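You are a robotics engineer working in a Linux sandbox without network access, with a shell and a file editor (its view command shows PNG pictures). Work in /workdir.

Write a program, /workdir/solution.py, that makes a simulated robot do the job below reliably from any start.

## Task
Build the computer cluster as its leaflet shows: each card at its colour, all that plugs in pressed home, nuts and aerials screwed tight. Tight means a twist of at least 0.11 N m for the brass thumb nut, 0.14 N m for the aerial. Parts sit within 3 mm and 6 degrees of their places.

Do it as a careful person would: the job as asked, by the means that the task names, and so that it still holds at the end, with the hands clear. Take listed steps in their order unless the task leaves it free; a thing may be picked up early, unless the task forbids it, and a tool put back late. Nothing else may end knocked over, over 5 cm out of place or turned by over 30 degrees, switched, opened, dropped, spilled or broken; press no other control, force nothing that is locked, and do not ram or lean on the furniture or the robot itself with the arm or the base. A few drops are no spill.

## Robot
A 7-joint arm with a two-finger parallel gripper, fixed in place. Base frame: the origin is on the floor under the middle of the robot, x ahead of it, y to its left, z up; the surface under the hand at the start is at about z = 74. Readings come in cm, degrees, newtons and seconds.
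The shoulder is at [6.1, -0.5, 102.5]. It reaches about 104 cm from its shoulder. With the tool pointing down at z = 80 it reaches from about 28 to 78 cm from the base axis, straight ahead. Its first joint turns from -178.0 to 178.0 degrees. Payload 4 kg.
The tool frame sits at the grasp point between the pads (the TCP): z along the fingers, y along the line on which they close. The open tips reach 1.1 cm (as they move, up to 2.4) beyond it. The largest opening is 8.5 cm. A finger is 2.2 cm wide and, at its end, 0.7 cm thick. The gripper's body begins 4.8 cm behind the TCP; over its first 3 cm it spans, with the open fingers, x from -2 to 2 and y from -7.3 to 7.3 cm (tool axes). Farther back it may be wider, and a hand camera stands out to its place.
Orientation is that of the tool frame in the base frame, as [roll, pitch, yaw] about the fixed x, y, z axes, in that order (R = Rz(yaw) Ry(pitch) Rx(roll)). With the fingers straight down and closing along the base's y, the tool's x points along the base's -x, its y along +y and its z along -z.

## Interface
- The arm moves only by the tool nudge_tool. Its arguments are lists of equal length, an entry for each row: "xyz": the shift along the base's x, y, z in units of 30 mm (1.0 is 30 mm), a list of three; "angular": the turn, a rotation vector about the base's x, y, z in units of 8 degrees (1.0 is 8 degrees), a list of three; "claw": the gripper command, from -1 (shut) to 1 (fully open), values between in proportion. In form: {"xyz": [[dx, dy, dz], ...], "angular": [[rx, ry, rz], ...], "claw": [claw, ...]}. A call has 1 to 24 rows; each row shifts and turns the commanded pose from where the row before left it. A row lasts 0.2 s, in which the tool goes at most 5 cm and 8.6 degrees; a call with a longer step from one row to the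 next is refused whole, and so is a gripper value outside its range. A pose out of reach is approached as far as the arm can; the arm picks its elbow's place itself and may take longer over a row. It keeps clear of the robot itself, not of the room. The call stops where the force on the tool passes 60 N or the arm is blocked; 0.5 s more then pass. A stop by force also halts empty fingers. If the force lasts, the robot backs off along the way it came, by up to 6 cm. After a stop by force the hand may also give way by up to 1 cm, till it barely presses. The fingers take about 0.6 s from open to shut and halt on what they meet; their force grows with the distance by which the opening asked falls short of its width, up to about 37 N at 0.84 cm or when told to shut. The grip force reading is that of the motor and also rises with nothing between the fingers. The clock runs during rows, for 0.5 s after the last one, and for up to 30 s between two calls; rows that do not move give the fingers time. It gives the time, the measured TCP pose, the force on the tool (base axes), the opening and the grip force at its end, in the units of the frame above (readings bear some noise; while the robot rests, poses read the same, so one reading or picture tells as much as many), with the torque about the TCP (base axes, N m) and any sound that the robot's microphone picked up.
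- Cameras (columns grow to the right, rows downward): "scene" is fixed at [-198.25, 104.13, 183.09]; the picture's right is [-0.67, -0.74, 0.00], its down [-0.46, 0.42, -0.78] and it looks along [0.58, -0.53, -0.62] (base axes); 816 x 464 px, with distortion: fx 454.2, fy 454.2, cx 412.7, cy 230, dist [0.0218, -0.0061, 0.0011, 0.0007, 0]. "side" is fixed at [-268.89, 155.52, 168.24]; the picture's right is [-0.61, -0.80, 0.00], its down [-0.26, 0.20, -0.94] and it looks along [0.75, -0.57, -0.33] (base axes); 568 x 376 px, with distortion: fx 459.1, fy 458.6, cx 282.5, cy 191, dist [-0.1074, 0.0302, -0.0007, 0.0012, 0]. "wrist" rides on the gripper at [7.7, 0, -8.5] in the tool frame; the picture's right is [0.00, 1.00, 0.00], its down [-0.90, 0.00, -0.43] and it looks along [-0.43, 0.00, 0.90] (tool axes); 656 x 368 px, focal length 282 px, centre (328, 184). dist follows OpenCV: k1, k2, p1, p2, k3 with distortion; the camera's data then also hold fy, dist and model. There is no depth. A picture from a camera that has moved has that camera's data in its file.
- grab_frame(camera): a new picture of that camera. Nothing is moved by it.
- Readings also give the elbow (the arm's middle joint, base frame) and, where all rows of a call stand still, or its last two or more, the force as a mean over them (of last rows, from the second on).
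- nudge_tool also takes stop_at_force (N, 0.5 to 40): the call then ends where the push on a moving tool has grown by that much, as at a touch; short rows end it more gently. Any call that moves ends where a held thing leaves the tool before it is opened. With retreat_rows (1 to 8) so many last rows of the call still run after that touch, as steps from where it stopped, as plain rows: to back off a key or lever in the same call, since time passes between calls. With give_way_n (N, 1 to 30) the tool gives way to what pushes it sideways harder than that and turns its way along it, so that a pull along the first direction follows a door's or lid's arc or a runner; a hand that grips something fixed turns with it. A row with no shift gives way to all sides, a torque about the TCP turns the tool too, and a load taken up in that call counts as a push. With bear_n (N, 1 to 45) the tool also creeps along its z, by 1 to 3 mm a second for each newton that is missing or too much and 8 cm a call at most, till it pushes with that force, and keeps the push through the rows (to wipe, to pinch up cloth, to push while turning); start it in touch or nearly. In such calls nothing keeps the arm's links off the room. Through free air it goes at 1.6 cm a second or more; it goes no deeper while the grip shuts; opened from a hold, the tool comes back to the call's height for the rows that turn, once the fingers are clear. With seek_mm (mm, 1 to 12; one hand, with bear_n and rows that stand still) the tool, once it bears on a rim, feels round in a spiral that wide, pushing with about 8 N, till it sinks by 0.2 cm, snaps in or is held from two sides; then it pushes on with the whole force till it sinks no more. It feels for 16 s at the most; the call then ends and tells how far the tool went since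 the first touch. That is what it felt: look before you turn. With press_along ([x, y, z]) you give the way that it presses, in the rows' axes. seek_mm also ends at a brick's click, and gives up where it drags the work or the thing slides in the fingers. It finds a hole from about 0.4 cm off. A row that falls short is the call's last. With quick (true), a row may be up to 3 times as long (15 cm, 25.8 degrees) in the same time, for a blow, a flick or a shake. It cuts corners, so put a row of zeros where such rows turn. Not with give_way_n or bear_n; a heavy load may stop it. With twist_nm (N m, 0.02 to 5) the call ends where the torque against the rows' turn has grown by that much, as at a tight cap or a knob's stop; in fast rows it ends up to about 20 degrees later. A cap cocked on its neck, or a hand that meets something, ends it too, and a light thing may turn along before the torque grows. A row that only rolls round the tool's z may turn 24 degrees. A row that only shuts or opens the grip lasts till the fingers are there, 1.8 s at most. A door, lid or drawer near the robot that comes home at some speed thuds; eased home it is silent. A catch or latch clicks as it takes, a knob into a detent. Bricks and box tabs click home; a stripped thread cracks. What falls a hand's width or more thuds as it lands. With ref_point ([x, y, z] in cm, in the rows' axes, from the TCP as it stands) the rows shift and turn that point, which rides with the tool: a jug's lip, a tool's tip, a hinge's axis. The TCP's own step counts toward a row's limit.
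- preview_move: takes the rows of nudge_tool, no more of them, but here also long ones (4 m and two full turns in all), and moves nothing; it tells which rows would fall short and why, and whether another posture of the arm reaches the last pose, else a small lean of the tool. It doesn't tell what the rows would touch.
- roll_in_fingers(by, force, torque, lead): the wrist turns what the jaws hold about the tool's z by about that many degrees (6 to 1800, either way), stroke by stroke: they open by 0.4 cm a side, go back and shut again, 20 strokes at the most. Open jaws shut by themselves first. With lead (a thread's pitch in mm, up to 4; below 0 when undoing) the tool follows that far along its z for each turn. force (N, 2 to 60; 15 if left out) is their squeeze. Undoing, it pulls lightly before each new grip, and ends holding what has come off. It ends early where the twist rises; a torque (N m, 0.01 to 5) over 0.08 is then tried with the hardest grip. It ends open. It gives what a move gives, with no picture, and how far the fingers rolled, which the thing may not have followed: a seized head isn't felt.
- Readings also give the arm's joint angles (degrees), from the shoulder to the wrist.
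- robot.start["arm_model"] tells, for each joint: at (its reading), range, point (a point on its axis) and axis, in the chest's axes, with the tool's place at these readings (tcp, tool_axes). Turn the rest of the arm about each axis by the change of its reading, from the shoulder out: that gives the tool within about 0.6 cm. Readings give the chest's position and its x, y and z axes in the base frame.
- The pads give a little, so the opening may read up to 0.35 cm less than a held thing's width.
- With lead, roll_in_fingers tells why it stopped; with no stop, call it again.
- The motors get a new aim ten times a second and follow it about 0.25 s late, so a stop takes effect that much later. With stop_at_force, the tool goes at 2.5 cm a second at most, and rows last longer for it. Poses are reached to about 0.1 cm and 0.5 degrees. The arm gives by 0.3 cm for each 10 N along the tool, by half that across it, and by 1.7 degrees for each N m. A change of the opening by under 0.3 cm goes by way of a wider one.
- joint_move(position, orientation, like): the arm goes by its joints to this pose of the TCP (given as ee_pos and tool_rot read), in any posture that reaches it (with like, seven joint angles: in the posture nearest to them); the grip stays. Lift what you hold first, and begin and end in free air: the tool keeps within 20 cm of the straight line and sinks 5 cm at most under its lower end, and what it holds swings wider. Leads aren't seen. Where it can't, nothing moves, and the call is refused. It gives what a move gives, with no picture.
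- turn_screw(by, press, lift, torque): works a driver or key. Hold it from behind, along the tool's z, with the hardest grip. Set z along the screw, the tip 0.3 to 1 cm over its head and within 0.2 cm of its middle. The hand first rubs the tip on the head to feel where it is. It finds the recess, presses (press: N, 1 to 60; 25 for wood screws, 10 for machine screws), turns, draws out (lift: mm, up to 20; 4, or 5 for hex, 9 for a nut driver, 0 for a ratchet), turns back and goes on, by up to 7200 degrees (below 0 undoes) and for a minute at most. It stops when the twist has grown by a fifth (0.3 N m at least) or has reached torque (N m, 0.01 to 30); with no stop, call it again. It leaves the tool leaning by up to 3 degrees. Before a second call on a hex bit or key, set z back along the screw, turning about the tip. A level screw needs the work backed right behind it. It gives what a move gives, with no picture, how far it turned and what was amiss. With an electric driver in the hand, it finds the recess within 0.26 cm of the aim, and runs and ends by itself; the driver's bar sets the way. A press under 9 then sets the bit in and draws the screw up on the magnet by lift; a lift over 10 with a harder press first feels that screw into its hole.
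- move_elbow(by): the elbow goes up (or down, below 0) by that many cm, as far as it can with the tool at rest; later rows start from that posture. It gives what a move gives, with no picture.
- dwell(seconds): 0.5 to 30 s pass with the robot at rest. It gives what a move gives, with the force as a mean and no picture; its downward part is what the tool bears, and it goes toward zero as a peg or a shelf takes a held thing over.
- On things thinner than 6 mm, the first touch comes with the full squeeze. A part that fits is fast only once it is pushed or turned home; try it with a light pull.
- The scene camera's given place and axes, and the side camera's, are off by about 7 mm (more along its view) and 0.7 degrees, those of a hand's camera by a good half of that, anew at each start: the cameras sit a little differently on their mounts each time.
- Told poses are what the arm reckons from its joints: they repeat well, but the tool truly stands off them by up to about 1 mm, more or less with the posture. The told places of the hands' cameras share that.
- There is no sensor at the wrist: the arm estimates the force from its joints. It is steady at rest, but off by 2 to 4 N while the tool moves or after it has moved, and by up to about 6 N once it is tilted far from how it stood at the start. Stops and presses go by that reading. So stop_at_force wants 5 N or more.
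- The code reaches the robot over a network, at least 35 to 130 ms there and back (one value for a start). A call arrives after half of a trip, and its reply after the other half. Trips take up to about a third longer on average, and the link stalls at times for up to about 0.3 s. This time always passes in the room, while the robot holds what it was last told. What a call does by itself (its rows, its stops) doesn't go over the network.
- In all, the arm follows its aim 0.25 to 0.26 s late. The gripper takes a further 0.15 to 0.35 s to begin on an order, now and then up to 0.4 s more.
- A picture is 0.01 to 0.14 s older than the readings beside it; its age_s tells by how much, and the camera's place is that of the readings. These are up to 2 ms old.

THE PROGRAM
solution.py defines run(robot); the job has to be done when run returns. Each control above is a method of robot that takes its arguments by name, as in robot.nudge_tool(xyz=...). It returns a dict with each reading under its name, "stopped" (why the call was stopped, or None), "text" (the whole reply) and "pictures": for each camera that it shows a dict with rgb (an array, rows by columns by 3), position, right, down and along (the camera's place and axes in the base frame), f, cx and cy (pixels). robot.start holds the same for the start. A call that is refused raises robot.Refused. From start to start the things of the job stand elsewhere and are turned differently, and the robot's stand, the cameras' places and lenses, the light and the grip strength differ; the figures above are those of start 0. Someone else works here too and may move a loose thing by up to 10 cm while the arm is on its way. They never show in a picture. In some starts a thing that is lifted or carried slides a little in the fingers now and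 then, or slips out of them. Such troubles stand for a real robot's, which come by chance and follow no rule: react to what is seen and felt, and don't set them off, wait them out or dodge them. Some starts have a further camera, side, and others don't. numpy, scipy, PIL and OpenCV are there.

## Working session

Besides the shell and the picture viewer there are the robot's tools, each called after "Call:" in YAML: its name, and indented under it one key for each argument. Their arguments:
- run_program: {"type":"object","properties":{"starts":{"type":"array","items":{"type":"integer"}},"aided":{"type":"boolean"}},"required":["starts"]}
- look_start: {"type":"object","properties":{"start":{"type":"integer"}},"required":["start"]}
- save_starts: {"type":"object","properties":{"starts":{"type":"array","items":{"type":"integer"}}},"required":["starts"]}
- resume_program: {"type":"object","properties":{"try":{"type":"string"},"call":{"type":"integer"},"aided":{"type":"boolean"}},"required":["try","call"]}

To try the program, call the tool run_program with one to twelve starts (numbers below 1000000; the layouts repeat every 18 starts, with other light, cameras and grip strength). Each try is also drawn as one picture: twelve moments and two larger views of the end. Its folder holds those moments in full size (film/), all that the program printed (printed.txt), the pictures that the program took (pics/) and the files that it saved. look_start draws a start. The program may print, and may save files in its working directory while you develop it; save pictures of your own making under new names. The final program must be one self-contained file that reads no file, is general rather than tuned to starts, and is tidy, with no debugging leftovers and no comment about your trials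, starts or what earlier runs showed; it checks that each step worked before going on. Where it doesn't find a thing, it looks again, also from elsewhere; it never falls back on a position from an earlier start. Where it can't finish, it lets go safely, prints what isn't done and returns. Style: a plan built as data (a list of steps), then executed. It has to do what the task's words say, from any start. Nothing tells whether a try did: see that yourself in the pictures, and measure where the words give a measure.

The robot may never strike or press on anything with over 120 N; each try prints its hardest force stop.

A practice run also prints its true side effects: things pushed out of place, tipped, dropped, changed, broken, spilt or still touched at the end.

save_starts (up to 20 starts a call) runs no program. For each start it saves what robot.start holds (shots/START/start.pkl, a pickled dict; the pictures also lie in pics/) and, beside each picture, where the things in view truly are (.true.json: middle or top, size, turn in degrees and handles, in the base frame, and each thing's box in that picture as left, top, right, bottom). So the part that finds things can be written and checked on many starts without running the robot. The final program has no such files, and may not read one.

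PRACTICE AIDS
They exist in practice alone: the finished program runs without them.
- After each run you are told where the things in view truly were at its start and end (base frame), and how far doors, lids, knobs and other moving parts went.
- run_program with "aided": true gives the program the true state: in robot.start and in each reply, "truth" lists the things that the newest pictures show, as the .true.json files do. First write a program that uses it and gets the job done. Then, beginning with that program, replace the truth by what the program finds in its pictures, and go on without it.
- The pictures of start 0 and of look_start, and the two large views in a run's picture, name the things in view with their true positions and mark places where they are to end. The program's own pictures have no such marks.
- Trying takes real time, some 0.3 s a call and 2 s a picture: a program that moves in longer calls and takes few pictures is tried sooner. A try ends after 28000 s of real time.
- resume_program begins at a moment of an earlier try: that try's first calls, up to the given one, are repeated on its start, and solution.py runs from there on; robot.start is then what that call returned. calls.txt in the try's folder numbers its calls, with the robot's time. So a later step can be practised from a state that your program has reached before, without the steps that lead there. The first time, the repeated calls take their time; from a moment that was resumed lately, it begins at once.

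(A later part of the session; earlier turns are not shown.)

```bash
cd /workdir && cat src/c_vision.py src/d_search.py
```

```text
# ---------------------------------------------------------------- matching models to pictures

NOMINAL_MOUNT = pose((7.7, 0, -8.5), np.c_[[0, 1, 0], unit(np.array([-0.903, 0, -0.4296])),
                                           unit(np.array([-0.4296, 0, 0.903]))])


@dataclass
class Lens:
    """How the wrist camera differs from what is told: its place on the mount and its colour cast."""
    offset: np.ndarray = field(default_factory=pose)
    gain: np.ndarray = field(default_factory=lambda: np.ones(3, np.float32))


def shaded(colour, upward):
    """The colour of a face whose normal points upward by so much."""
    dimming = 1 - np.clip(upward, -0.3, 1)
    return np.maximum(colour - dimming * (0.38 * colour + 25), 5)


def tone(colours):
    """Logarithmic brightness and chroma."""
    logs = np.log(colours + 15)
    brightness = logs @ np.full(3, 1 / 3, np.float32)
    return brightness, logs - brightness[..., None]


def likeness(colours, paint):
    """From 0 to 1, how well the colours pass for the paint in some light."""
    brightness, chroma = tone(colours)
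    brightest, hue = tone(paint)
    darkest = tone(shaded(paint, 0))[0]
    hue = hue * np.clip((chroma * hue).sum(-1) / ((hue * hue).sum(-1) + 1e-6), 0.8, 2)[..., None]
    off_hue = norm(chroma - hue, axis=-1) / (0.035 + 0.15 * norm(hue, axis=-1) + 3 * np.exp(-brightness))
    off_light = (brightness - np.clip(brightness, darkest - 0.3, brightest + 0.3)) / 0.2
    return np.exp(-(off_hue ** 2 + off_light ** 2) / 2)


@lru_cache(maxsize=None)
def likeness_table(paint):
    """The likeness of 64 x 64 x 64 colours to a paint, from 0 to 255."""
    return np.uint8(255 * likeness(5 * np.indices((64,) * 3, np.float32).reshape(3, -1).T, np.float32(paint[:3])))


class View:
    """A wrist picture, with the told pose of its camera and the fingers that show in it."""

    def __init__(self, picture, opening, lens):
        self.rgb = picture["rgb"]
        self.focal = picture["f"]
        self.centre = np.array([picture["cx"], picture["cy"]]) - 0.5
        left, _, right = np.linalg.svd(np.c_[picture["right"], picture["down"], picture["along"]])
        self.told = pose(picture["position"], left @ right)
        self.hand = hand_shape(round(opening, 1), False), self.told @ inverse(NOMINAL_MOUNT)
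        self.lens = lens

    @property
    def camera(self):
        return self.told @ self.lens.offset

    @cached_property
    def smooth(self):
        return cv2.GaussianBlur(self.rgb * self.lens.gain, (0, 0), 0.6)

    @cached_property
    def colour_index(self):
        return np.int32(np.minimum(np.rint(self.smooth / 5), 63) @ np.float32([64 * 64, 64, 1]))

    @cached_property
    def ridges(self):
        """From 0 to 1, how clearly each pixel lies on a sharp edge that runs across the picture."""
        slope = norm(np.gradient(cv2.blur(np.log(self.smooth + 15), (5, 1)), axis=0), axis=2)
        sharp = np.maximum(slope - cv2.blur(slope, (1, 7)), 0)
        return sharp / (cv2.dilate(sharp, np.ones((5, 1))) + 0.03)

    def pixels(self, local):
        """Pixels of points that are given in the camera's frame."""
        return local[..., :2] / np.maximum(local[..., 2:], 0.5) * self.focal + self.centre

    def project(self, points):
        return self.pixels(apply(inverse(self.camera), points))

    def rays(self, pixels):
        return np.c_[(pixels - self.centre) / self.focal, np.ones(len(pixels))]

    def at_height(self, pixels, height):
        camera = self.camera
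        rays = self.rays(np.atleast_2d(pixels)) @ camera[:3, :3].T
        return camera[:3, 3] + rays * (height - camera[2, 3]) / np.minimum(rays[:, 2:], -1e-3)

    def inside(self, pixels, margin=3):
        size = np.array(self.rgb.shape[1::-1])
        return ((pixels > margin) & (pixels < size - 1 - margin)).all(-1)

    def colours(self, pixels):
        """Colours at an array (n, m, 2) of pixels."""
        return cv2.remap(self.smooth, pixels.astype(np.float32), None, cv2.INTER_LINEAR,
                         borderMode=cv2.BORDER_REPLICATE)


class Tracer:
    """Casts a view's rays at bodies, which are (shape, pose) pairs."""

    def __init__(self, view, bodies):
        self.view = view
        bodies = bodies + [view.hand]
        to_camera = inverse(view.camera)
        self.up = to_camera[:3, 2]
        self.planes = np.vstack([s.planes @ inverse(to_camera @ at) for s, at in bodies]).T.astype(np.float32)
        corners = np.vstack([apply(to_camera @ at, s.corners) for s, at in bodies])
        pixels = view.pixels(corners)
        self.low, self.high = pixels.min(1), pixels.max(1)
        self.high[corners[..., 2].max(1) < 0.5] = -np.inf
        self.paints = np.vstack([s.paints for s, _ in bodies] + [MAT])

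    def cast(self, pixels):
        """Depth, solid (-1 for none) and face normal at which each pixel's ray ends."""
        depth = np.full(len(pixels), np.inf)
        solid = np.full(len(pixels), -1)
        normal = np.tile(self.up, (len(pixels), 1))
        near = np.flatnonzero(((self.low < pixels.max(0, initial=-np.inf))
                               & (self.high > pixels.min(0, initial=np.inf))).all(1))
        (x, y), (left, top), (right, bottom) = pixels.T, self.low[near].T[..., None], self.high[near].T[..., None]
        which, ray = np.nonzero((x > left) & (x < right) & (y > top) & (y < bottom))
        planes = self.planes.take(near[which], axis=2)
        across, down, _ = np.float32(self.view.rays(pixels)[ray].T)
        slope = planes[0] * across + planes[1] * down + planes[2] + 1e-12
        reach = -planes[3] / slope
        entries = np.where(slope < 0, reach, -np.inf)
        entry = entries.max(0)
        hits = np.flatnonzero((entry > 0) & (entry < np.where(slope > 0, reach, np.inf).min(0)))
        hits = hits[np.argsort(-entry[hits])]
        depth[ray[hits]], solid[ray[hits]] = entry[hits], near[which[hits]]
        normal[ray[hits]] = planes[:3, entries[:, hits].argmax(0), hits].T
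        return depth, solid, normal

    def shades(self, pixels):
        """Expected colour, how sure that colour is, and the solid at each pixel."""
        _, solid, normal = self.cast(pixels)
        return shaded(self.paints[solid, :3], normal @ self.up[:, None]), self.paints[solid, 3], solid


class Outline:
    """Points on those edges of a shape that a view should show, with the contrast expected."""

    def __init__(self, view, shape, at, others, spacing=4.0):
        self.view = view
        local = inverse(view.camera) @ at
        ends = apply(local, shape.edges)
        facing = np.einsum("efk,ek->ef", shape.edge_normals @ local[:3, :3].T, ends[:, 0]) < 0
        shown = facing.any(1) & ~(shape.outline_only & facing.all(1)) & (ends[..., 2].min(1) > 1)
        run = np.diff(view.pixels(ends), axis=1)[:, 0]
        length = norm(run, axis=1)
        counts = np.minimum(np.where(shown & (length > 1.5), np.ceil(length / spacing), 0), 150)
        counts = counts.astype(int)
        edge = np.repeat(np.arange(len(counts)), counts)
        share = (np.arange(len(edge)) - (np.cumsum(counts) - counts)[edge] + 0.5) / counts[edge]
        points = shape.edges[edge, 0] + share[:, None] * (shape.edges[edge, 1] - shape.edges[edge, 0])
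        inside = view.inside(view.pixels(apply(local, points)))
        edge, points = edge[inside], points[inside]
        across = unit(run[edge, ::-1] * [1, -1])
        seen = apply(local, points)
        pixels = view.pixels(seen)
        tracer = Tracer(view, [(shape, at)] + others)
        probes = pixels + np.array([-2.5, -0.8, 0.8, 2.5])[:, None, None] * across
        colour, sure, solid = (a.reshape((4, len(edge)) + a.shape[1:])
                               for a in tracer.shades(probes.reshape(-1, 2)))
        contrasts = np.diff(colour, axis=0)
        size, contrast = norm(contrasts[1], axis=1), unit(contrasts[1])
        rival = np.maximum((contrasts[0] * contrast).sum(1), (contrasts[2] * contrast).sum(1))
        inner = solid[1:3] == shape.edge_solid[edge]
        keep = ((tracer.cast(pixels)[0] > seen[:, 2] - 0.04) & inner.any(0) & (sure.min(0) >= 0)
                & (size > 15) & (rival < 0.7 * size))
        inward = np.where(inner[1], 1, -1)[:, None]
        self.points, self.across, self.contrast = points[keep], (across * inward)[keep], (contrast * inward)[keep]
        self.paints = shape.paints[shape.edge_solid[edge[keep]]]
        self.sure = (sure[1:3].min(0) * np.clip(size / 60 - 0.5, 0, 1))[keep]
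        self.weight = np.clip(size / 80, 0.2, 1)[keep] * np.where(self.paints[:, 3] > FINS[3], 1, 0.3)

    def match(self, at, reach):
        """Offset (pixels) from each point to the likeliest edge within reach, and its weight."""
        if not len(self.points):
            return np.zeros(0), np.zeros(0)
        steps = np.arange(-reach - 1, reach + 1.1, 0.5)
        line = self.view.project(apply(at, self.points))[:, None] + steps[:, None] * self.across[:, None]
        along = self.across[:, None, ::-1] * [-1, 1]
        profile = sum(self.view.colours(line + k * along) for k in (-1.2, 0, 1.2)) / 3
        slope = profile[:, 2:] - profile[:, :-2]
        size, sure = norm(slope, axis=2), self.sure[:, None]
        agreement = np.einsum("nsk,nk->ns", slope, self.contrast) / (size + 1e-6)
        strength = size * (1 - sure + sure * np.clip(0.4 + 1.5 * agreement, 0, 1))
        left, middle, right, steps = strength[:, :-2], strength[:, 1:-1], strength[:, 2:], steps[2:-2]
        clarity = np.where((middle >= left) & (middle > right) & (middle > 5), middle / (middle + 15), 0)
        hue = tone(self.paints[:, None, :3])[1]
        vivid = norm(hue[:, 0], axis=1) > 0.3
        tint = (tone(profile[vivid, 4:])[1] * hue[vivid]).sum(2) / (hue[vivid] ** 2).sum(2)
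        clarity[vivid] *= np.clip(2 * tint, 0.15, 1)
        best = (clarity * np.exp(-(steps / reach) ** 2)).argmax(1)
        left, middle, right, clarity = (a[np.arange(len(best)), best] for a in (left, middle, right, clarity))
        fine = 0.25 * (right - left) / np.maximum(2 * middle - left - right, 1e-6)
        return steps[best] + np.clip(fine, -0.25, 0.25), clarity * self.weight

    def gradient(self, at):
        """The points in the base frame, and how each one's offset grows as it moves."""
        camera = self.view.camera
        points = apply(at, self.points)
        local = apply(inverse(camera), points)
        slope = np.c_[self.across, -(self.across * local[:, :2]).sum(1) / local[:, 2]]
        return points, (slope * self.view.focal / local[:, 2:]) @ camera[:3, :3].T


def fit(shape, at, views, others, slack, reaches=(4, 2.5, 1.5), pivot=None, lens_slack=None):
    """The pose near the given one at which the shape's edges lie on those in the views.

    Slack tells how far it may be off: three shifts and three turns (degrees) of the pivot,
    a frame that moves with it. With lens_slack the camera's offset on its mount is fitted too.
    """
    start, lens = at, views[0].lens
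    pivot = pose(start[:3, 3]) if pivot is None else pivot
    spread = np.r_[slack, lens_slack or [1e-5] * 6] * np.tile(np.repeat([1, np.pi / 180], 3), 2)
    frame = block_diag(pivot[:3, :3], pivot[:3, :3], np.eye(6))
    frame[3:6, :3] = np.cross(pivot[:3, 3] - start[:3, 3], pivot[:3, :3], axis=0)
    stiffness = frame @ np.diag(spread ** -2) @ frame.T
    for reach in reaches:
        rows = []
        for view in views:
            outline = Outline(view, shape, at, others)
            points, slope = outline.gradient(at)
            mount = view.told[:3, :3]
            rows.append(np.c_[slope, np.cross(points - at[:3, 3], slope), -slope @ mount,
                              np.cross(slope, points - view.camera[:3, 3]) @ mount,
                              np.transpose(outline.match(at, reach))])
        rows = np.vstack(rows)
        slopes, offsets, weights = rows[:, :12], rows[:, 12], rows[:, 13]
        home = np.r_[step_between(at, start), step_between(lens.offset, pose()) * bool(lens_slack)]
        step = np.zeros(12)
        for tolerance in reach * np.array([0.6, 0.4, 0.3, 0.25]):
            weighted = slopes.T * weights / (1 + ((offsets - slopes @ step) / tolerance) ** 2)
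            step = np.linalg.solve(weighted @ slopes + stiffness, weighted @ offsets + stiffness @ home)
        at = moved(at, step[:6])
        if lens_slack:
            lens.offset = moved(lens.offset, step[6:])
    return at


def resemblance(shape, at, views, others):
    """From 0 to 1, how well the views show the shape at that pose; and on how many points."""
    edges, weights, tints = [], [], []
    for view in views:
        outline = Outline(view, shape, at, others, 3)
        if len(outline.points) < 4:
            continue
        offsets, found = outline.match(at, 3)
        tolerance = max(1.0, 0.07 * view.focal / norm(view.camera[:3, 3] - at[:3, 3]))
        edges.extend(found * np.exp(-(offsets / tolerance) ** 2 / 2))
        weights.extend(outline.weight)
        rim = view.project(apply(at, outline.points))
        grid = np.stack(np.meshgrid(*np.linspace(rim.min(0), rim.max(0), 18)[1:-1].T), -1).reshape(-1, 2)
        solid = Tracer(view, [(shape, at)] + others).cast(grid)[1]
        own = (solid >= 0) & (solid < len(shape.solids))
        colours, paints = view.colours(grid[None])[0, own], shape.paints[solid[own]]
        glaring = (paints[:, 3] < 1) & ((colours / view.lens.gain).max(1) > 240)
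        tints.extend(np.maximum(likeness(colours, paints[:, :3]), 0.6 * glaring))
    if not tints:
        return 0.0, 0
    return sum(edges) / sum(weights) * min(1, np.mean(tints) / 0.6), len(edges)


class Imprint:
    """How a part looked in the fingers when they shut, to tell later how it has slid between the pads."""
    SLIDES = np.array(list(itertools.product(np.arange(-10, 31) * 0.04, np.arange(-36, 37) * 0.3, (0, 1, 2))))

    def __init__(self, view, shape, place, tool, others):
        self.place, self.slide = place, np.zeros(3)
        corners = view.project(apply(tool @ place, shape.corners)).reshape(-1, 2)
        (left, top), (right, bottom) = np.int32(corners.min(0) - 4), np.int32(corners.max(0) + 4)
        pixels = np.mgrid[left:right:max((right - left) // 12, 2), top:bottom].reshape(2, -1).T
        pixels = pixels[view.inside(pixels)]
        tracer, depth = Tracer(view, [(shape, tool @ place)] + others), np.full(len(pixels), np.nan)
        for down in (3, -3, 0):
            casts = [tracer.cast(pixels + (aside, down)) for aside in (0, -3, 3)]
            own = np.all([(solid >= 0) & (solid < len(shape.solids)) for _, solid, _ in casts], axis=0)
            depth[own] = casts[0][0][own]
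        hidden = Tracer(view, others)
        keep = np.all([hidden.cast(pixels + (0, down))[0] > depth for down in (-4, 4)], axis=0)
        self.points = apply(inverse(tool) @ view.camera, view.rays(pixels[keep]) * depth[keep, None])
        self.ridges = view.ridges[pixels[keep, 1], pixels[keep, 0]]

    def find(self, view, tool):
        """The part's pose in the tool's frame, as a later view shows it."""
        down, angle, pivot = self.SLIDES.T
        moves = np.tile(pose(), (len(down), 1, 1))
        moves[:, :3, :3] = Rotation.from_rotvec(np.outer(angle, EY), degrees=True).as_matrix()
        moves[:, :3, 3] = np.outer(down + pivot, EZ) - pivot[:, None] * moves[:, :3, 2]
        points, scores = np.c_[self.points, np.ones(len(self.points))], []
        for chunk in np.array_split(inverse(view.camera) @ tool @ moves, 30):
            pixels = view.pixels(points @ chunk[:, :3].swapaxes(1, 2)).astype(np.float32)
            scores.extend(cv2.remap(view.ridges, pixels, None, cv2.INTER_LINEAR) @ (self.ridges - 0.25))
        scores = np.array(scores) / (self.ridges @ np.maximum(self.ridges - 0.25, 0) + 1)
        change = norm((self.SLIDES - self.slide) / (0.5, 5, np.inf), axis=1)
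        best = np.argmax(scores - 0.15 * (change > 0.2) - 0.04 * change)
        debug("imprint", self.SLIDES[best], scores[best], scores[change <= 0.2].max(), scores[change > 0.2].max())
        self.slide = self.SLIDES[best]
        return moves[best] @ self.place

# ---------------------------------------------------------------- searching the table

def best_views(shape, at, views, others, count=4):
    """The views that show the shape largest and least hidden."""
    points = apply(at, np.vstack([shape.solids[0].corners, shape.middle]) * 0.7 + shape.middle * 0.3)
    merits = []
    for view in views:
        local = apply(inverse(view.camera), points)
        pixels = view.pixels(local)
        shown = view.inside(pixels) & (local[:, 2] > 2)
        if shown.any():
            shown &= Tracer(view, others).cast(pixels)[0] > local[:, 2] - 0.3
        merits.append(shown.mean() ** 2 / norm(local[-1]))
    return [views[k] for k in np.argsort(merits)[::-1][:count] if merits[k] > 0]


def ring_round(points, margin, height, count=20):
    """Evenly spaced points round the given ones, as seen from above."""
    ring = points[ConvexHull(points[:, :2]).vertices] * [1, 1, 0] + EZ * height
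    sides = np.roll(ring, -1, 0) - ring
    ends = np.r_[0, np.cumsum(norm(sides, axis=1))]
    share, side = np.modf(np.interp((np.arange(count) + 0.5) * ends[-1] / count, ends, np.arange(len(ends))))
    side = side.astype(int)
    return ring[side] + share[:, None] * sides[side] + margin * unit(np.cross(sides[side], EZ))


def template(shape, rest):
    """Points on and round a resting shape, each with a paint and a weight for or against it."""
    shape = Shape([solid.placed(rest) for solid in shape.solids])
    spots = shape.low + (shape.high - shape.low) * (np.arange(1, 45)[:, None] * [0.7549, 0.5698, 0] % 1)
    slope = shape.planes[..., 2] + 1e-9
    heights = -(np.einsum("sfk,nk->nsf", shape.planes[..., :2], spots[:, :2]) + shape.planes[..., 3]) / slope
    tops = np.where(slope > 0, heights, np.inf).min(2)
    tops[tops < np.where(slope < 0, heights, -np.inf).max(2)] = -np.inf
    spots[:, 2] = tops.max(1) - 0.15
    on_top = [(spot, shape.solids[k].paint) for spot, k in zip(spots, tops.argmax(1)) if spot[2] > -np.inf]
    top_paint = statistics.mode(paint for _, paint in on_top)
    top_height = np.median([spot[2] for spot, _ in on_top])
    main, corners = shape.solids[0], shape.corners.reshape(-1, 3)
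    points = [(spot, paint, 1 / len(on_top)) for spot, paint in on_top]
    for ring, paint, weight in (
            (ring_round(corners, 0.8, top_height), top_paint, -1),
            (ring_round(main.corners, -0.3, main.corners[:, 2].min() + 0.3), main.paint, 0.7),
            (ring_round(corners, 1.5, TABLE, 12), MAT, 0.5), (ring_round(corners, 1.5, TABLE, 12), WOOD, 0.5)):
        points += [(spot, paint, weight / len(ring)) for spot in ring]
    return points


class TableMap:
    """Looks at a patch of the table from several views at once, for things not yet known."""
    CELL = 0.4

    def __init__(self, views, bodies, low, high):
        self.views, self.low = views, np.asarray(low, float)
        self.size = tuple(int(cells) for cells in (high - self.low) / self.CELL)
        self.free = [self.unexplained(view, bodies) for view in views]
        self.tinted, self.layers = {}, {}

    @staticmethod
    def unexplained(view, bodies):
        """The pixels that neither the hand nor a known body covers."""
        mask = np.ones(view.rgb.shape[:2], np.uint8)
        for shape, at in bodies + [view.hand]:
            for corners in apply(inverse(view.camera) @ at, shape.corners):
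                if corners[:, 2].max() > 1:
                    cv2.fillConvexPoly(mask, cv2.convexHull(view.pixels(corners).astype(np.int32)), 0)
        return cv2.erode(mask, np.ones((5, 5)))

    def layer(self, paint, height):
        """For each cell at that height, how much like the paint it looks."""
        if paint not in self.tinted:
            self.tinted[paint] = [
                cv2.blur(cv2.merge([likeness_table(paint)[view.colour_index] * free, 255 * free]), (3, 3))
                for view, free in zip(self.views, self.free)]
        if (paint, height) not in self.layers:
            total = np.float32(0)
            plane = np.array([[self.CELL, 0, self.low[0]], [0, self.CELL, self.low[1]], [0, 0, height], EZ])
            for view, image in zip(self.views, self.tinted[paint]):
                lens = np.c_[EX * view.focal, EY * view.focal, [*view.centre, 1]]
                total = total + cv2.warpPerspective(image, lens @ (inverse(view.camera) @ plane)[:3], self.size,
                                                    flags=cv2.INTER_LINEAR | cv2.WARP_INVERSE_MAP)
            self.layers[paint, height] = (total[..., 0] + 25) / (total[..., 1] + 180)
        return self.layers[paint, height]

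    def clear_spots(self):
        """Places on the table, each with its distance from the table's edge and from unknown things."""
        bare = np.maximum(self.layer(MAT, TABLE), self.layer(WOOD, TABLE))
        room = cv2.distanceTransform(cv2.medianBlur(np.uint8(bare > 0.12), 5), cv2.DIST_L2, 3)
        cells = np.indices(self.size).T[::4, ::4].reshape(-1, 2)
        return self.low + cells * self.CELL, room[::4, ::4].ravel() * self.CELL

    def candidates(self, points, symmetry, count):
        """The likeliest poses of a template, each with its score."""
        spots = np.array([spot for spot, _, _ in points])
        radius = norm(spots[:, :2], axis=1).max()
        edge = int(radius / self.CELL) + 2
        keys = [(paint, round(spot[2] * 3) / 3, weight) for spot, paint, weight in points]
        layers = {key: np.pad(self.layer(*key[:2]), edge, constant_values=0.14) * key[2] for key in set(keys)}
        yaws = np.arange(0, 360 / symmetry, 5 if radius > 5 else 15) if symmetry else [0]
        best, best_yaw = np.zeros((2,) + self.size[::-1], np.float32)
        for yaw in yaws:
            score = np.zeros_like(best)
            for key, (x, y, _) in zip(keys, np.rint(apply(turn(EZ, yaw), spots) / self.CELL).astype(int) + edge):
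                score += layers[key][y:y + self.size[1], x:x + self.size[0]]
            best_yaw[score > best] = yaw
            best = np.maximum(best, score)
        found = []
        while len(found) < count and best.max() > 0.55:
            _, score, _, (x, y) = cv2.minMaxLoc(best)
            found.append((score, pose([*(self.low + np.array([x, y]) * self.CELL), 0]) @ turn(EZ, best_yaw[y, x])))
            cv2.circle(best, (x, y), int(0.6 * radius / self.CELL) + 1, 0, -1)
        return found


def search(table_map, kind, shape, others):
    """The poses at which the views show a thing of that kind, with their scores, the best first."""
    rests = [raised(rest, TABLE) for rest in kind.rests]
    marks = [(spot + TABLE * EZ, paint, weight) for spot, paint, weight in kind.marks]
    guesses = [(score, at, rest) for rest in rests for score, at in table_map.candidates(
        marks or template(shape, rest), kind.symmetry if abs(rest[2, 2]) > 0.99 else 1, 5)]
    guesses.sort(key=lambda guess: -guess[0])
    found = []
    for rank, (_, at, rest) in enumerate(guesses[:5 + 2 * len(rests)]):
        views = best_views(shape, at @ rest, table_map.views, others)
        yaws = (0, 180) if kind.symmetry == 1 or abs(rest[2, 2]) < 0.99 else (0,)
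        if rank < len(rests) and shape.radius < 6 and kind.symmetry:
            yaws = [yaw + more for yaw in yaws for more in (0, 45, 90, 135)]
        for yaw in yaws if views else ():
            fitted = fit(shape, at @ turn(EZ, yaw) @ rest, views, others, (2, 2, 0.01, 0.03, 0.03, 30), (7, 5, 3, 2))
            score, points = resemblance(shape, fitted, views, others)
            found.append((score * points / (points + 15), fitted))
    return sorted(found, key=lambda entry: -entry[0])
```

```bash
cd /workdir && cat src/e_arm.py src/f_scene.py src/g_grips.py
```

```text
# ---------------------------------------------------------------- moving the arm

WIDEST = 8.5
TOUCH = 8       # N


class Setback(Exception):
    """Something did not work as planned; the step can be tried again."""


def hand_pose(at, bearing, swing=(0, 0, 0)):
    """Fingers down with the camera on the side of the bearing, then swung by a rotation vector."""
    return moved(turn(EZ, bearing) @ turn(EX, 180), np.r_[at, swing])


def lean_of(tool):
    return np.degrees(np.arccos(np.clip(-tool[2, 2], -1, 1)))


def withdrawn(tool, distance):
    """The tool drawn upward within the plane of its pads."""
    return pose(unit(EZ - tool[:3, 1] * tool[2, 1]) * distance) @ tool


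class Arm:
    """The robot's arm and gripper, with their latest readings."""

    def __init__(self, robot):
        self.robot = robot
        self.aperture = WIDEST
        self.latched = False    # a plug was heard to snap home, and not to pop out again
        self.note(robot.start)
        model = robot.start["arm_model"]
        joints = np.array([model["point"][k] for k in (1, 3, 5)] + [model["tcp"]])
        self.upper_arm, self.forearm, self.hand_length = norm(np.diff(joints, axis=0), axis=1)
        shoulder = np.r_[model["point"][0][:2], joints[0, 2]]
        self.shoulder = robot.start["chest position"] + shoulder @ robot.start["chest axes"]

    def note(self, reply):
        self.at = pose(reply["ee_pos"], Rotation.from_euler("xyz", reply["tool_rot"], degrees=True).as_matrix())
        self.opening = reply["grip_width"]
        heard = str(reply.get("heard"))
        self.latched = (self.latched or "snap" in heard) and "pop" not in heard
        self.reply = reply
        return reply

    def call(self, control, **arguments):
        try:
            return self.note(getattr(self.robot, control)(**arguments))
        except self.robot.Refused as refusal:
            raise Setback(str(refusal)) from refusal

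    def to_wrist(self, tool):
        return tool[:3, 3] - self.hand_length * tool[:3, 2] - self.shoulder

    def to_elbow(self, wrist):
        """From the shoulder to the elbow at its highest."""
        along = unit(wrist)
        ahead = (self.upper_arm ** 2 - self.forearm ** 2 + wrist @ wrist) / (2 * norm(wrist))
        return along * ahead + unit(EZ - along * along[2]) * np.sqrt(max(self.upper_arm ** 2 - ahead ** 2, 0))

    def attitude(self, tool):
        """The wrist's roll, and the bearing and swing with which hand_pose gives the tool."""
        swing = unit(np.array([tool[1, 2], -tool[0, 2], 0])) * np.radians(lean_of(tool))
        outward = bearing_of(self.to_wrist(tool))
        roll = (bearing_of(cv2.Rodrigues(-swing)[0] @ tool[:3, 0]) - outward + 180) % 360 - 180
        return roll, outward + roll, swing

    def spans(self, tool):
        """Whether the arm gets there neither stretched, nor upright, nor bent too far."""
        wrist = self.to_wrist(tool)
        if not 27 < norm(wrist) < self.upper_arm + self.forearm - 1.7 or abs(bearing_of(wrist)) > 112:
            return False
        elbow = self.to_elbow(wrist)
        return elbow[:2] @ unit(wrist[:2]) > 7 and unit(wrist - elbow) @ tool[:3, 2] > -0.3

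    def reaches(self, tool):
        return self.spans(tool) and abs(self.attitude(tool)[0]) < 160

    def eased(self, tool):
        """The pose, leaned outward or inward as little as the arm needs to get there."""
        across = unit(np.cross(self.to_wrist(tool), EZ))
        leaned = (moved(tool, np.r_[0, 0, 0, across * np.radians(lean * way)])
                  for lean in range(0, 45, 3) for way in (1, -1))
        return next(filter(self.spans, leaned), tool)

    def line(self, start, end, stride):
        """Poses from start to end, turning the way round that the wrist allows."""
        first, last = (np.r_[tool[:3, 3], np.hstack(self.attitude(tool)[1:])] for tool in (start, end))
        change = last - first
        angle = abs(change[3]) + np.degrees(norm(change[4:]))
        count = int(max(norm(change[:3]) / stride, angle / 8.3)) + 1
        return [hand_pose(p[:3], p[3], p[4:]) for p in np.linspace(first, last, count + 1)]

    def nudge(self, steps=((0,) * 6,), **options):
        steps = np.array(steps, float)
        return self.call("nudge_tool", xyz=(steps[:, :3] / 3).tolist(),
                         angular=(np.degrees(steps[:, 3:]) / 8).tolist(),
                         claw=[float(2 * self.aperture / WIDEST - 1)] * len(steps), **options)

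    def glide(self, *targets, stride=4.0, **options):
        """Goes through the targets in straight lines."""
        path = [self.at]
        for target in targets:
            path += self.line(path[-1], target, stride)[1:]
        steps = [step_between(*pair) for pair in itertools.pairwise(path)]
        for first in range(0, len(steps), 24):
            if self.nudge(steps[first:first + 24], **options)["stopped"]:
                raise Setback(self.reply["stopped"])

    def creep(self, *targets):
        """Goes slowly through the targets, stops at a touch, and corrects what is left over."""
        self.glide(*targets, stride=2, stop_at_force=15)
        for within in (0.1, 0.2):
            distance, angle = apart(self.at, targets[-1])
            if distance > within or angle > 8 * within:
                self.glide(targets[-1], stop_at_force=15)
        if apart(self.at, targets[-1])[0] > 0.4:
            raise Setback("the hand fell short of its pose")

    def touch(self, target):
        """Goes gently toward the target, till it meets something."""
        steps = [step_between(*pair) for pair in itertools.pairwise(self.line(self.at, target, 0.25))]
        self.nudge(steps[:24], stop_at_force=TOUCH)

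    def set_opening(self, width):
        self.aperture = min(width, WIDEST)
        self.nudge()

    def lift_elbow(self):
        sag = (self.shoulder + self.to_elbow(self.to_wrist(self.at)) - self.reply["elbow"])[2]
        if sag > 1.5:
            self.call("move_elbow", by=float(sag))

    def unwind(self, target):
        """Goes to a pose in free air by the joints, into the plain posture with the elbow up."""
        roll, bearing, _ = self.attitude(target)
        self.call("joint_move", position=target[:3, 3].tolist(),
                  orientation=Rotation.from_matrix(target[:3, :3]).as_euler("xyz", degrees=True).tolist(),
                  like=[float(bearing - roll), 25, 0, 90, 0, 65, float(roll)])

# ---------------------------------------------------------------- keeping track of the things

SEEN = 0.25     # the least resemblance at which a thing counts as seen
ON_TABLE = (1, 1, 0.01, 0.03, 0.03, 10)
IN_POCKET = (0.1, 0.1, 0.01, 0.3, 2, 1)
IN_SEAT = (0.03, 0.03, 0.3, 0.3, 1, 1)
IN_FINGERS = (0.001, 0.03, 0.001, 1, 0.01, 0.3)
ANYHOW = (1, 1, 0.5, 10, 10, 10)


@dataclass(eq=False)
class Thing:
    """A thing on the table, or one that a holder (the arm, the chassis or a rack) carries."""
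    kind: Kind
    place: np.ndarray = None    # its pose, in the holder's frame if it has one
    holder: object = None
    missing: bool = True        # it is not at that place, or has not been found yet
    quality: float = 0.0        # its resemblance when it was last seen from nearby
    imprint: Imprint = None     # of its latest grip

    @property
    def at(self):
        return self.holder.at @ self.place if self.holder else self.place

    @property
    def middle(self):
        return apply(self.at, self.kind.shape.middle)

    def put(self, at, holder=None):
        self.place = inverse(holder.at) @ at if holder else at
        self.holder, self.missing = holder, False


class Scene:
    """What is known of the bench, and the ways to bring that up to date from pictures."""

    def __init__(self, kinds):
        self.lens = Lens()
        self.chassis, self.leaflet = Thing(CHASSIS), Thing(LEAFLET)
        self.racks = [Thing(kind) for kind in RACKS]
        self.parts = [Thing(kind) for kind in kinds]
        self.clear_spots = None

    def bodies(self, *without):
        """The shapes and poses of the known things, but for the given ones and what they hold."""
        return [(thing.kind.shape, thing.at) for thing in [self.chassis, self.leaflet, *self.racks, *self.parts]
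                if not thing.missing and thing not in without and thing.holder not in without]

    def held_by(self, holder):
        return [part for part in self.parts if part.holder is holder and not part.missing]

    def loaded_shape(self, thing):
        """The shape of a thing with what it holds; a rack not yet found is taken to be filled."""
        loads = [(part.kind, part.place) for part in self.held_by(thing)]
        if thing.missing:
            loads += [(kind, place) for kind, place in thing.kind.pockets if kind not in (POWER, RADIO)]
        solids = [solid.placed(place) for kind, place in loads for solid in kind.shape.solids]
        return Shape(thing.kind.shape.solids + solids) if solids else thing.kind.shape

    def clear_spot(self, part, shoulder):
        """A place for a part on the bare table among the other things, with room for the hand and in easy reach."""
        spots, room = self.clear_spots
        known = np.vstack([apply(at, shape.dots) for shape, at in self.bodies(part)])
        outline = ConvexHull(known[:, :2]).equations
        within = -(spots @ outline[:, :2].T + outline[:, 2]).max(1)
        room = np.min([room, KDTree(known[:, :2]).query(spots)[0], within + 1], axis=0)
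        merits = (np.minimum(room, 8) - 0.15 * abs(norm(spots - shoulder[:2], axis=1) - 48)
                  - 0.15 * norm(spots - self.chassis.middle[:2], axis=1))
        return pose([*spots[merits.argmax()], TABLE])

    def balance_colours(self, views):
        """Takes the colour cast from the mat, the only large thing that is more green than red."""
        colours = np.vstack([view.rgb[::4, ::4].reshape(-1, 3) for view in views]).astype(np.float32)
        red, green, _ = colours.T
        mat = colours[(green > 1.04 * red) & (green < 1.35 * red) & (green > 70)]
        if len(mat) > 1000:
            self.lens.gain = np.float32(MAT[:3]) / np.median(mat, 0)

    def calibrate(self, views):
        """Fits the camera's place on its mount together with the chassis."""
        self.chassis.put(fit(CHASSIS.shape, self.chassis.at, views, self.bodies(self.chassis),
                             (1, 1, 0.02, 0.1, 0.1, 3), (9, 6, 4, 3, 2, 1.5, 1.5),
                             lens_slack=(0.4, 0.4, 0.6, 0.5, 0.5, 0.5)))

    def find_chassis(self, views, centre):
        """Tells whether the views show the chassis, once the camera is calibrated on it."""
        for _, at in self.sightings(self.chassis, views, centre, 90)[:3]:
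            self.chassis.put(at)
            self.calibrate(views)
            if resemblance(CHASSIS.shape, self.chassis.at, views, [])[0] > 1.2 * SEEN:
                return True
            self.lens.offset, self.chassis.missing = pose(), True
        return False

    def read_labels(self, views):
        """For each colour of card, the slot whose label has that colour."""
        shown = []
        for x in SLOTS:
            label = apply(self.chassis.at, [(x, LABEL_Y, BOARD_TOP + 0.01)])
            colours = []
            for view in views:
                pixel, tracer = view.project(label), Tracer(view, self.bodies())
                if view.inside(pixel)[0] and tuple(tracer.paints[tracer.cast(pixel)[1][0]]) == LABEL:
                    colours.append(view.colours(pixel[None])[0, 0])
            if not colours:
                raise Setback("a slot's label could not be seen")
            shown.append(tone(np.median(colours, 0))[1])
        hues = {colour: tone(np.array(paint[:3]))[1] for colour, paint in CARD_PAINTS.items()}
        order = min(itertools.permutations(hues),
                    key=lambda colours: norm(np.array([hues[colour] for colour in colours]) - shown))
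        return dict(zip(order, SLOTS))

    def sightings(self, thing, views, centre, span):
        """Where on the table round the centre the views show the thing, the best first."""
        others = self.bodies(thing)
        table_map = TableMap(views, others, centre[:2] - span, centre[:2] + span)
        found = search(table_map, thing.kind, self.loaded_shape(thing), others)
        return [(score, at) for score, at in found
                if norm(at[:2, 3] - centre[:2]) < span and clearance(thing.kind.shape, at, others) > -0.3]

    def refit(self, thing, views, slack, pivot=None):
        """The resemblance and pose of a thing near its known pose, or None if the views hide it."""
        shape, others = self.loaded_shape(thing), self.bodies(thing)
        fits = [fit(shape, thing.at, views, others, slack, reaches, pivot)
                for reaches in ((3, 2, 1.5), (12, 8, 5, 3, 2, 1.5))]
        near, far = ((*resemblance(shape, at, views, others), at) for at in fits)
        score, points, at = far if far[0] > 1.1 * near[0] else near
        return (score, at) if points > 12 else None

    def follow(self, thing, views):
        """Brings a thing's pose up to date, and tells whether it is still about where it was."""
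        slack, pivot = (IN_POCKET, thing.at) if thing.holder else (ON_TABLE, None)
        score, at = self.refit(thing, views, slack, pivot) or (0, None)
        debug("follow", thing, score, at)
        if score < max(SEEN, 0.55 * thing.quality):
            return False
        thing.put(at, thing.holder)
        return True

    def shows(self, part, views):
        """Whether the views show a part in the place that it is thought to have."""
        score, at = self.refit(part, views, IN_SEAT, part.at) or (0, None)
        debug("confirm", part, score, at)
        return score > SEEN and norm(apply(at, part.kind.shape.middle) - part.middle) < 1

    def follow_in_fingers(self, part, view):
        """Brings a held part's pose up to date: it may have slid between the pads, or hang askew."""
        shape, others, tool = part.kind.shape, self.bodies(part), part.holder.at
        slid, pads, found = tool @ part.imprint.find(view, tool), tool @ pose(1.7 * EZ), []
        for skew in (0, -2, 2) if part.kind in CARDS.values() else (0,):
            at = fit(shape, pads @ turn(EX, skew) @ inverse(pads) @ slid, [view], others, IN_FINGERS, pivot=pads)
            found.append((resemblance(shape, at, [view], others)[0] - 0.01 * abs(skew), at))
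        score, at = max(found, key=lambda entry: entry[0])
        debug("held", part, score, at if score > 1.5 * SEEN else slid)
        part.put(at if score > 1.5 * SEEN else slid, part.holder)

    def fill_racks(self, views):
        """Looks in the racks' free pockets for the parts that are missing."""
        for part in self.parts:
            if part.missing:
                last_place, found = part.place, []
                for holder, at in self.free_pockets(part.kind):
                    part.put(at, holder)
                    near = best_views(part.kind.shape, at, views, self.bodies(part))
                    seen = near and self.refit(part, near, IN_POCKET, at[:3, :3])
                    debug("pocket", part, *(seen or (0, None)))
                    if seen and seen[0] > SEEN:
                        found.append((*seen, holder))
                part.place, part.holder, part.missing = last_place, None, True
                if found:
                    part.put(*max(found, key=lambda entry: entry[0])[1:])

    def free_pockets(self, kind):
        """The racks' empty pockets that take the kind, as (rack, pose) pairs."""
        return [(holder, holder.at @ place) for holder in self.racks if not holder.missing
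                for taken, place in holder.kind.pockets
                if np.allclose(taken.shape.high, kind.shape.high)
                and all(norm(part.place[:2, 3] - place[:2, 3]) > 1 for part in self.held_by(holder))]

# ---------------------------------------------------------------- choosing grips

PAD = np.array([(x, 0, -z) for x in np.arange(-1, 1.1, 0.2) for z in np.arange(0.1, 3.7, 0.2)])


@dataclass(eq=False)
class Grip:
    """A way to hold a part: the tool's pose in the part's frame and the width between the pads."""
    tool: np.ndarray
    width: float
    cost: float = 0.0


@dataclass
class Stance:
    """A grip as used at one place: the part's pose there and how wide the fingers may open."""
    grip: Grip
    at: np.ndarray
    opening: float
    cost: float

    @property
    def tool(self):
        return self.at @ self.grip.tool


def centred(place, grip_tool):
    """A part's pose in the tool's frame, once the shutting pads have squared and centred it."""
    pads = place @ grip_tool @ pose(2 * EZ)
    return pose(-EY * pads[1, 3]) @ aligned(place, pads[:3, 1], EY, pads[:3, 3])


@lru_cache(maxsize=None)
def grips_for(kind):
    """All ways to hold a kind of part, the firmest and most central first."""
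    corners = kind.shape.solids[0].corners
    low, high = corners.min(0), corners.max(0)
    inset = min(high[2] - low[2], 2.6) / 2
    heights = {high[2] - inset, (low[2] + high[2]) / 2, low[2] + inset}
    grips = []
    for rank, axis in enumerate(kind.jaws):
        width, half = 2 * high[axis], high[1 - axis]
        offsets = [0] if half < 1.5 else half * np.array([0, -0.35, 0.35, -0.7, 0.7])
        for angle in [-7, 7, *range(-180, 180, 15)]:
            heading = turn(EY, angle) @ turn(EX, 180)
            for offset, height, beyond in itertools.product(offsets, heights, (1.2, 0.85, 0.5, 0.25, 0, -0.25, -0.5)):
                tips = pose((offset, 0, height)) @ heading @ pose(EZ * beyond)
                x, _, z = apply(tips, PAD).T
                touching = (abs(x) < half) & (z > low[2]) & (z < high[2])
                area = touching.sum() * 0.04
                if area > 0.4:
                    cost = (rank + 1.5 / min(area, 5) + 0.5 * min(abs(x[touching].mean()), 3)
                            + 0.1 * beyond + 0.02 * (high[2] - height))
                    tool = turn(EZ, 90 * (1 - axis)) @ tips @ pose(-EZ * finger_tip(width))
                    grips.append(Grip(tool, width, cost))
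                    if kind.symmetry == 1:
                        grips.append(Grip(tool @ turn(EZ, 180), width, cost))
    return sorted(grips, key=lambda grip: grip.cost)


@dataclass(eq=False)
class Site:
    """A place at which a part is to be taken or let go, with the posture wanted there."""
    place: np.ndarray           # the part's pose, in the holder's frame if there is one
    holder: Thing = None
    entry: float = 1.0          # how deep the part enters
    easy_lean: float = 35.0     # the lean that costs as much as a grip across the wide side
    roll: float = 0.0           # the wrist's best roll

    @property
    def at(self):
        return self.holder.at @ self.place if self.holder else self.place

    def lean_cost(self, lean, skew):
        """The cost of a hand's lean (degrees), with the line on which its fingers close rising by the skew."""
        cost = np.minimum((lean / self.easy_lean) ** 2, 2 + lean / 20) + (skew / 0.2) ** 2
        return np.where((lean < 62) & (abs(skew) < 0.6), cost, np.inf)


class GripPlanner:
    """Finds grips on one part that the arm reaches and that keep the hand off the other things."""

    def __init__(self, arm, kind, others):
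        self.arm, self.kind, self.others = arm, kind, others + [(GROUND, pose())]
        self.twins = np.array(kind.twins())
        self.stance = lru_cache(maxsize=None)(self.stance)

    def room(self, opening, tool):
        hand = hand_shape(round(opening, 1))
        gap = clearance(hand, tool, self.others[:-1])
        for distance in (2.5, 5) if gap > 0 else ():
            gap = clearance(hand, withdrawn(tool, distance), self.others[:-1], gap)
        return gap

    def stance(self, grip, site):
        """The best use of a grip at a site, or None."""
        options = []
        for at in site.at @ self.twins:
            tool = at @ grip.tool
            cost = site.lean_cost(lean_of(tool), tool[2, 1])
            if cost < np.inf and self.arm.reaches(tool) and self.arm.spans(raised(tool, site.entry + 2.5)):
                options.append((cost + 0.3 * ((self.arm.attitude(tool)[0] - site.roll) / 150) ** 2, at, tool))
        best, shut = None, hand_shape(round(grip.width, 1))
        for cost, at, tool in sorted(options, key=lambda option: option[0]):
            if best and cost >= best.cost:
                break
            if clearance(shut, tool, self.others) < 0.08 or clearance(shut, tool, [(self.kind.shape, at)]) < -0.1:
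                continue
            for play in (0.9, 0.6, 0.4, 0.25):
                gap = min(play, self.room(grip.width + 2 * play, tool))
                total = cost + 0.25 / max(gap, 1e-3) - 0.25 / 0.9
                if gap > 0.08 and (not best or total < best.cost - 1e-6):
                    best = Stance(grip, at, grip.width + 2 * play, total)
                if gap == play:
                    break
        return best

    def best(self, *sites, limit=np.inf):
        """The cost and the stances of the best grip that serves all the sites, or None."""
        grips = grips_for(self.kind)
        tools = np.array([grip.tool @ pose(EZ * finger_tip(grip.width)) for grip in grips])
        floors = np.array([grip.cost for grip in grips])
        for site in sites:
            x, y, z, height = np.einsum("tk,gkj->jgt", (site.at @ self.twins)[:, 2], tools)
            costs = site.lean_cost(np.degrees(np.arccos(np.clip(-z, -1, 1))), y)
            floors += np.where(height - 1.1 * abs(x) > TABLE, costs, np.inf).min(1)
        chosen = None
        for tried, index in enumerate(np.argsort(floors)):
            if floors[index] >= limit or (chosen and tried > 60):
                break
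            stances = list(itertools.takewhile(bool, (self.stance(grips[index], site) for site in sites)))
            cost = grips[index].cost + sum(stance.cost for stance in stances)
            if len(stances) == len(sites) and cost < limit:
                limit, chosen = cost, (cost, *stances)
        return chosen
```

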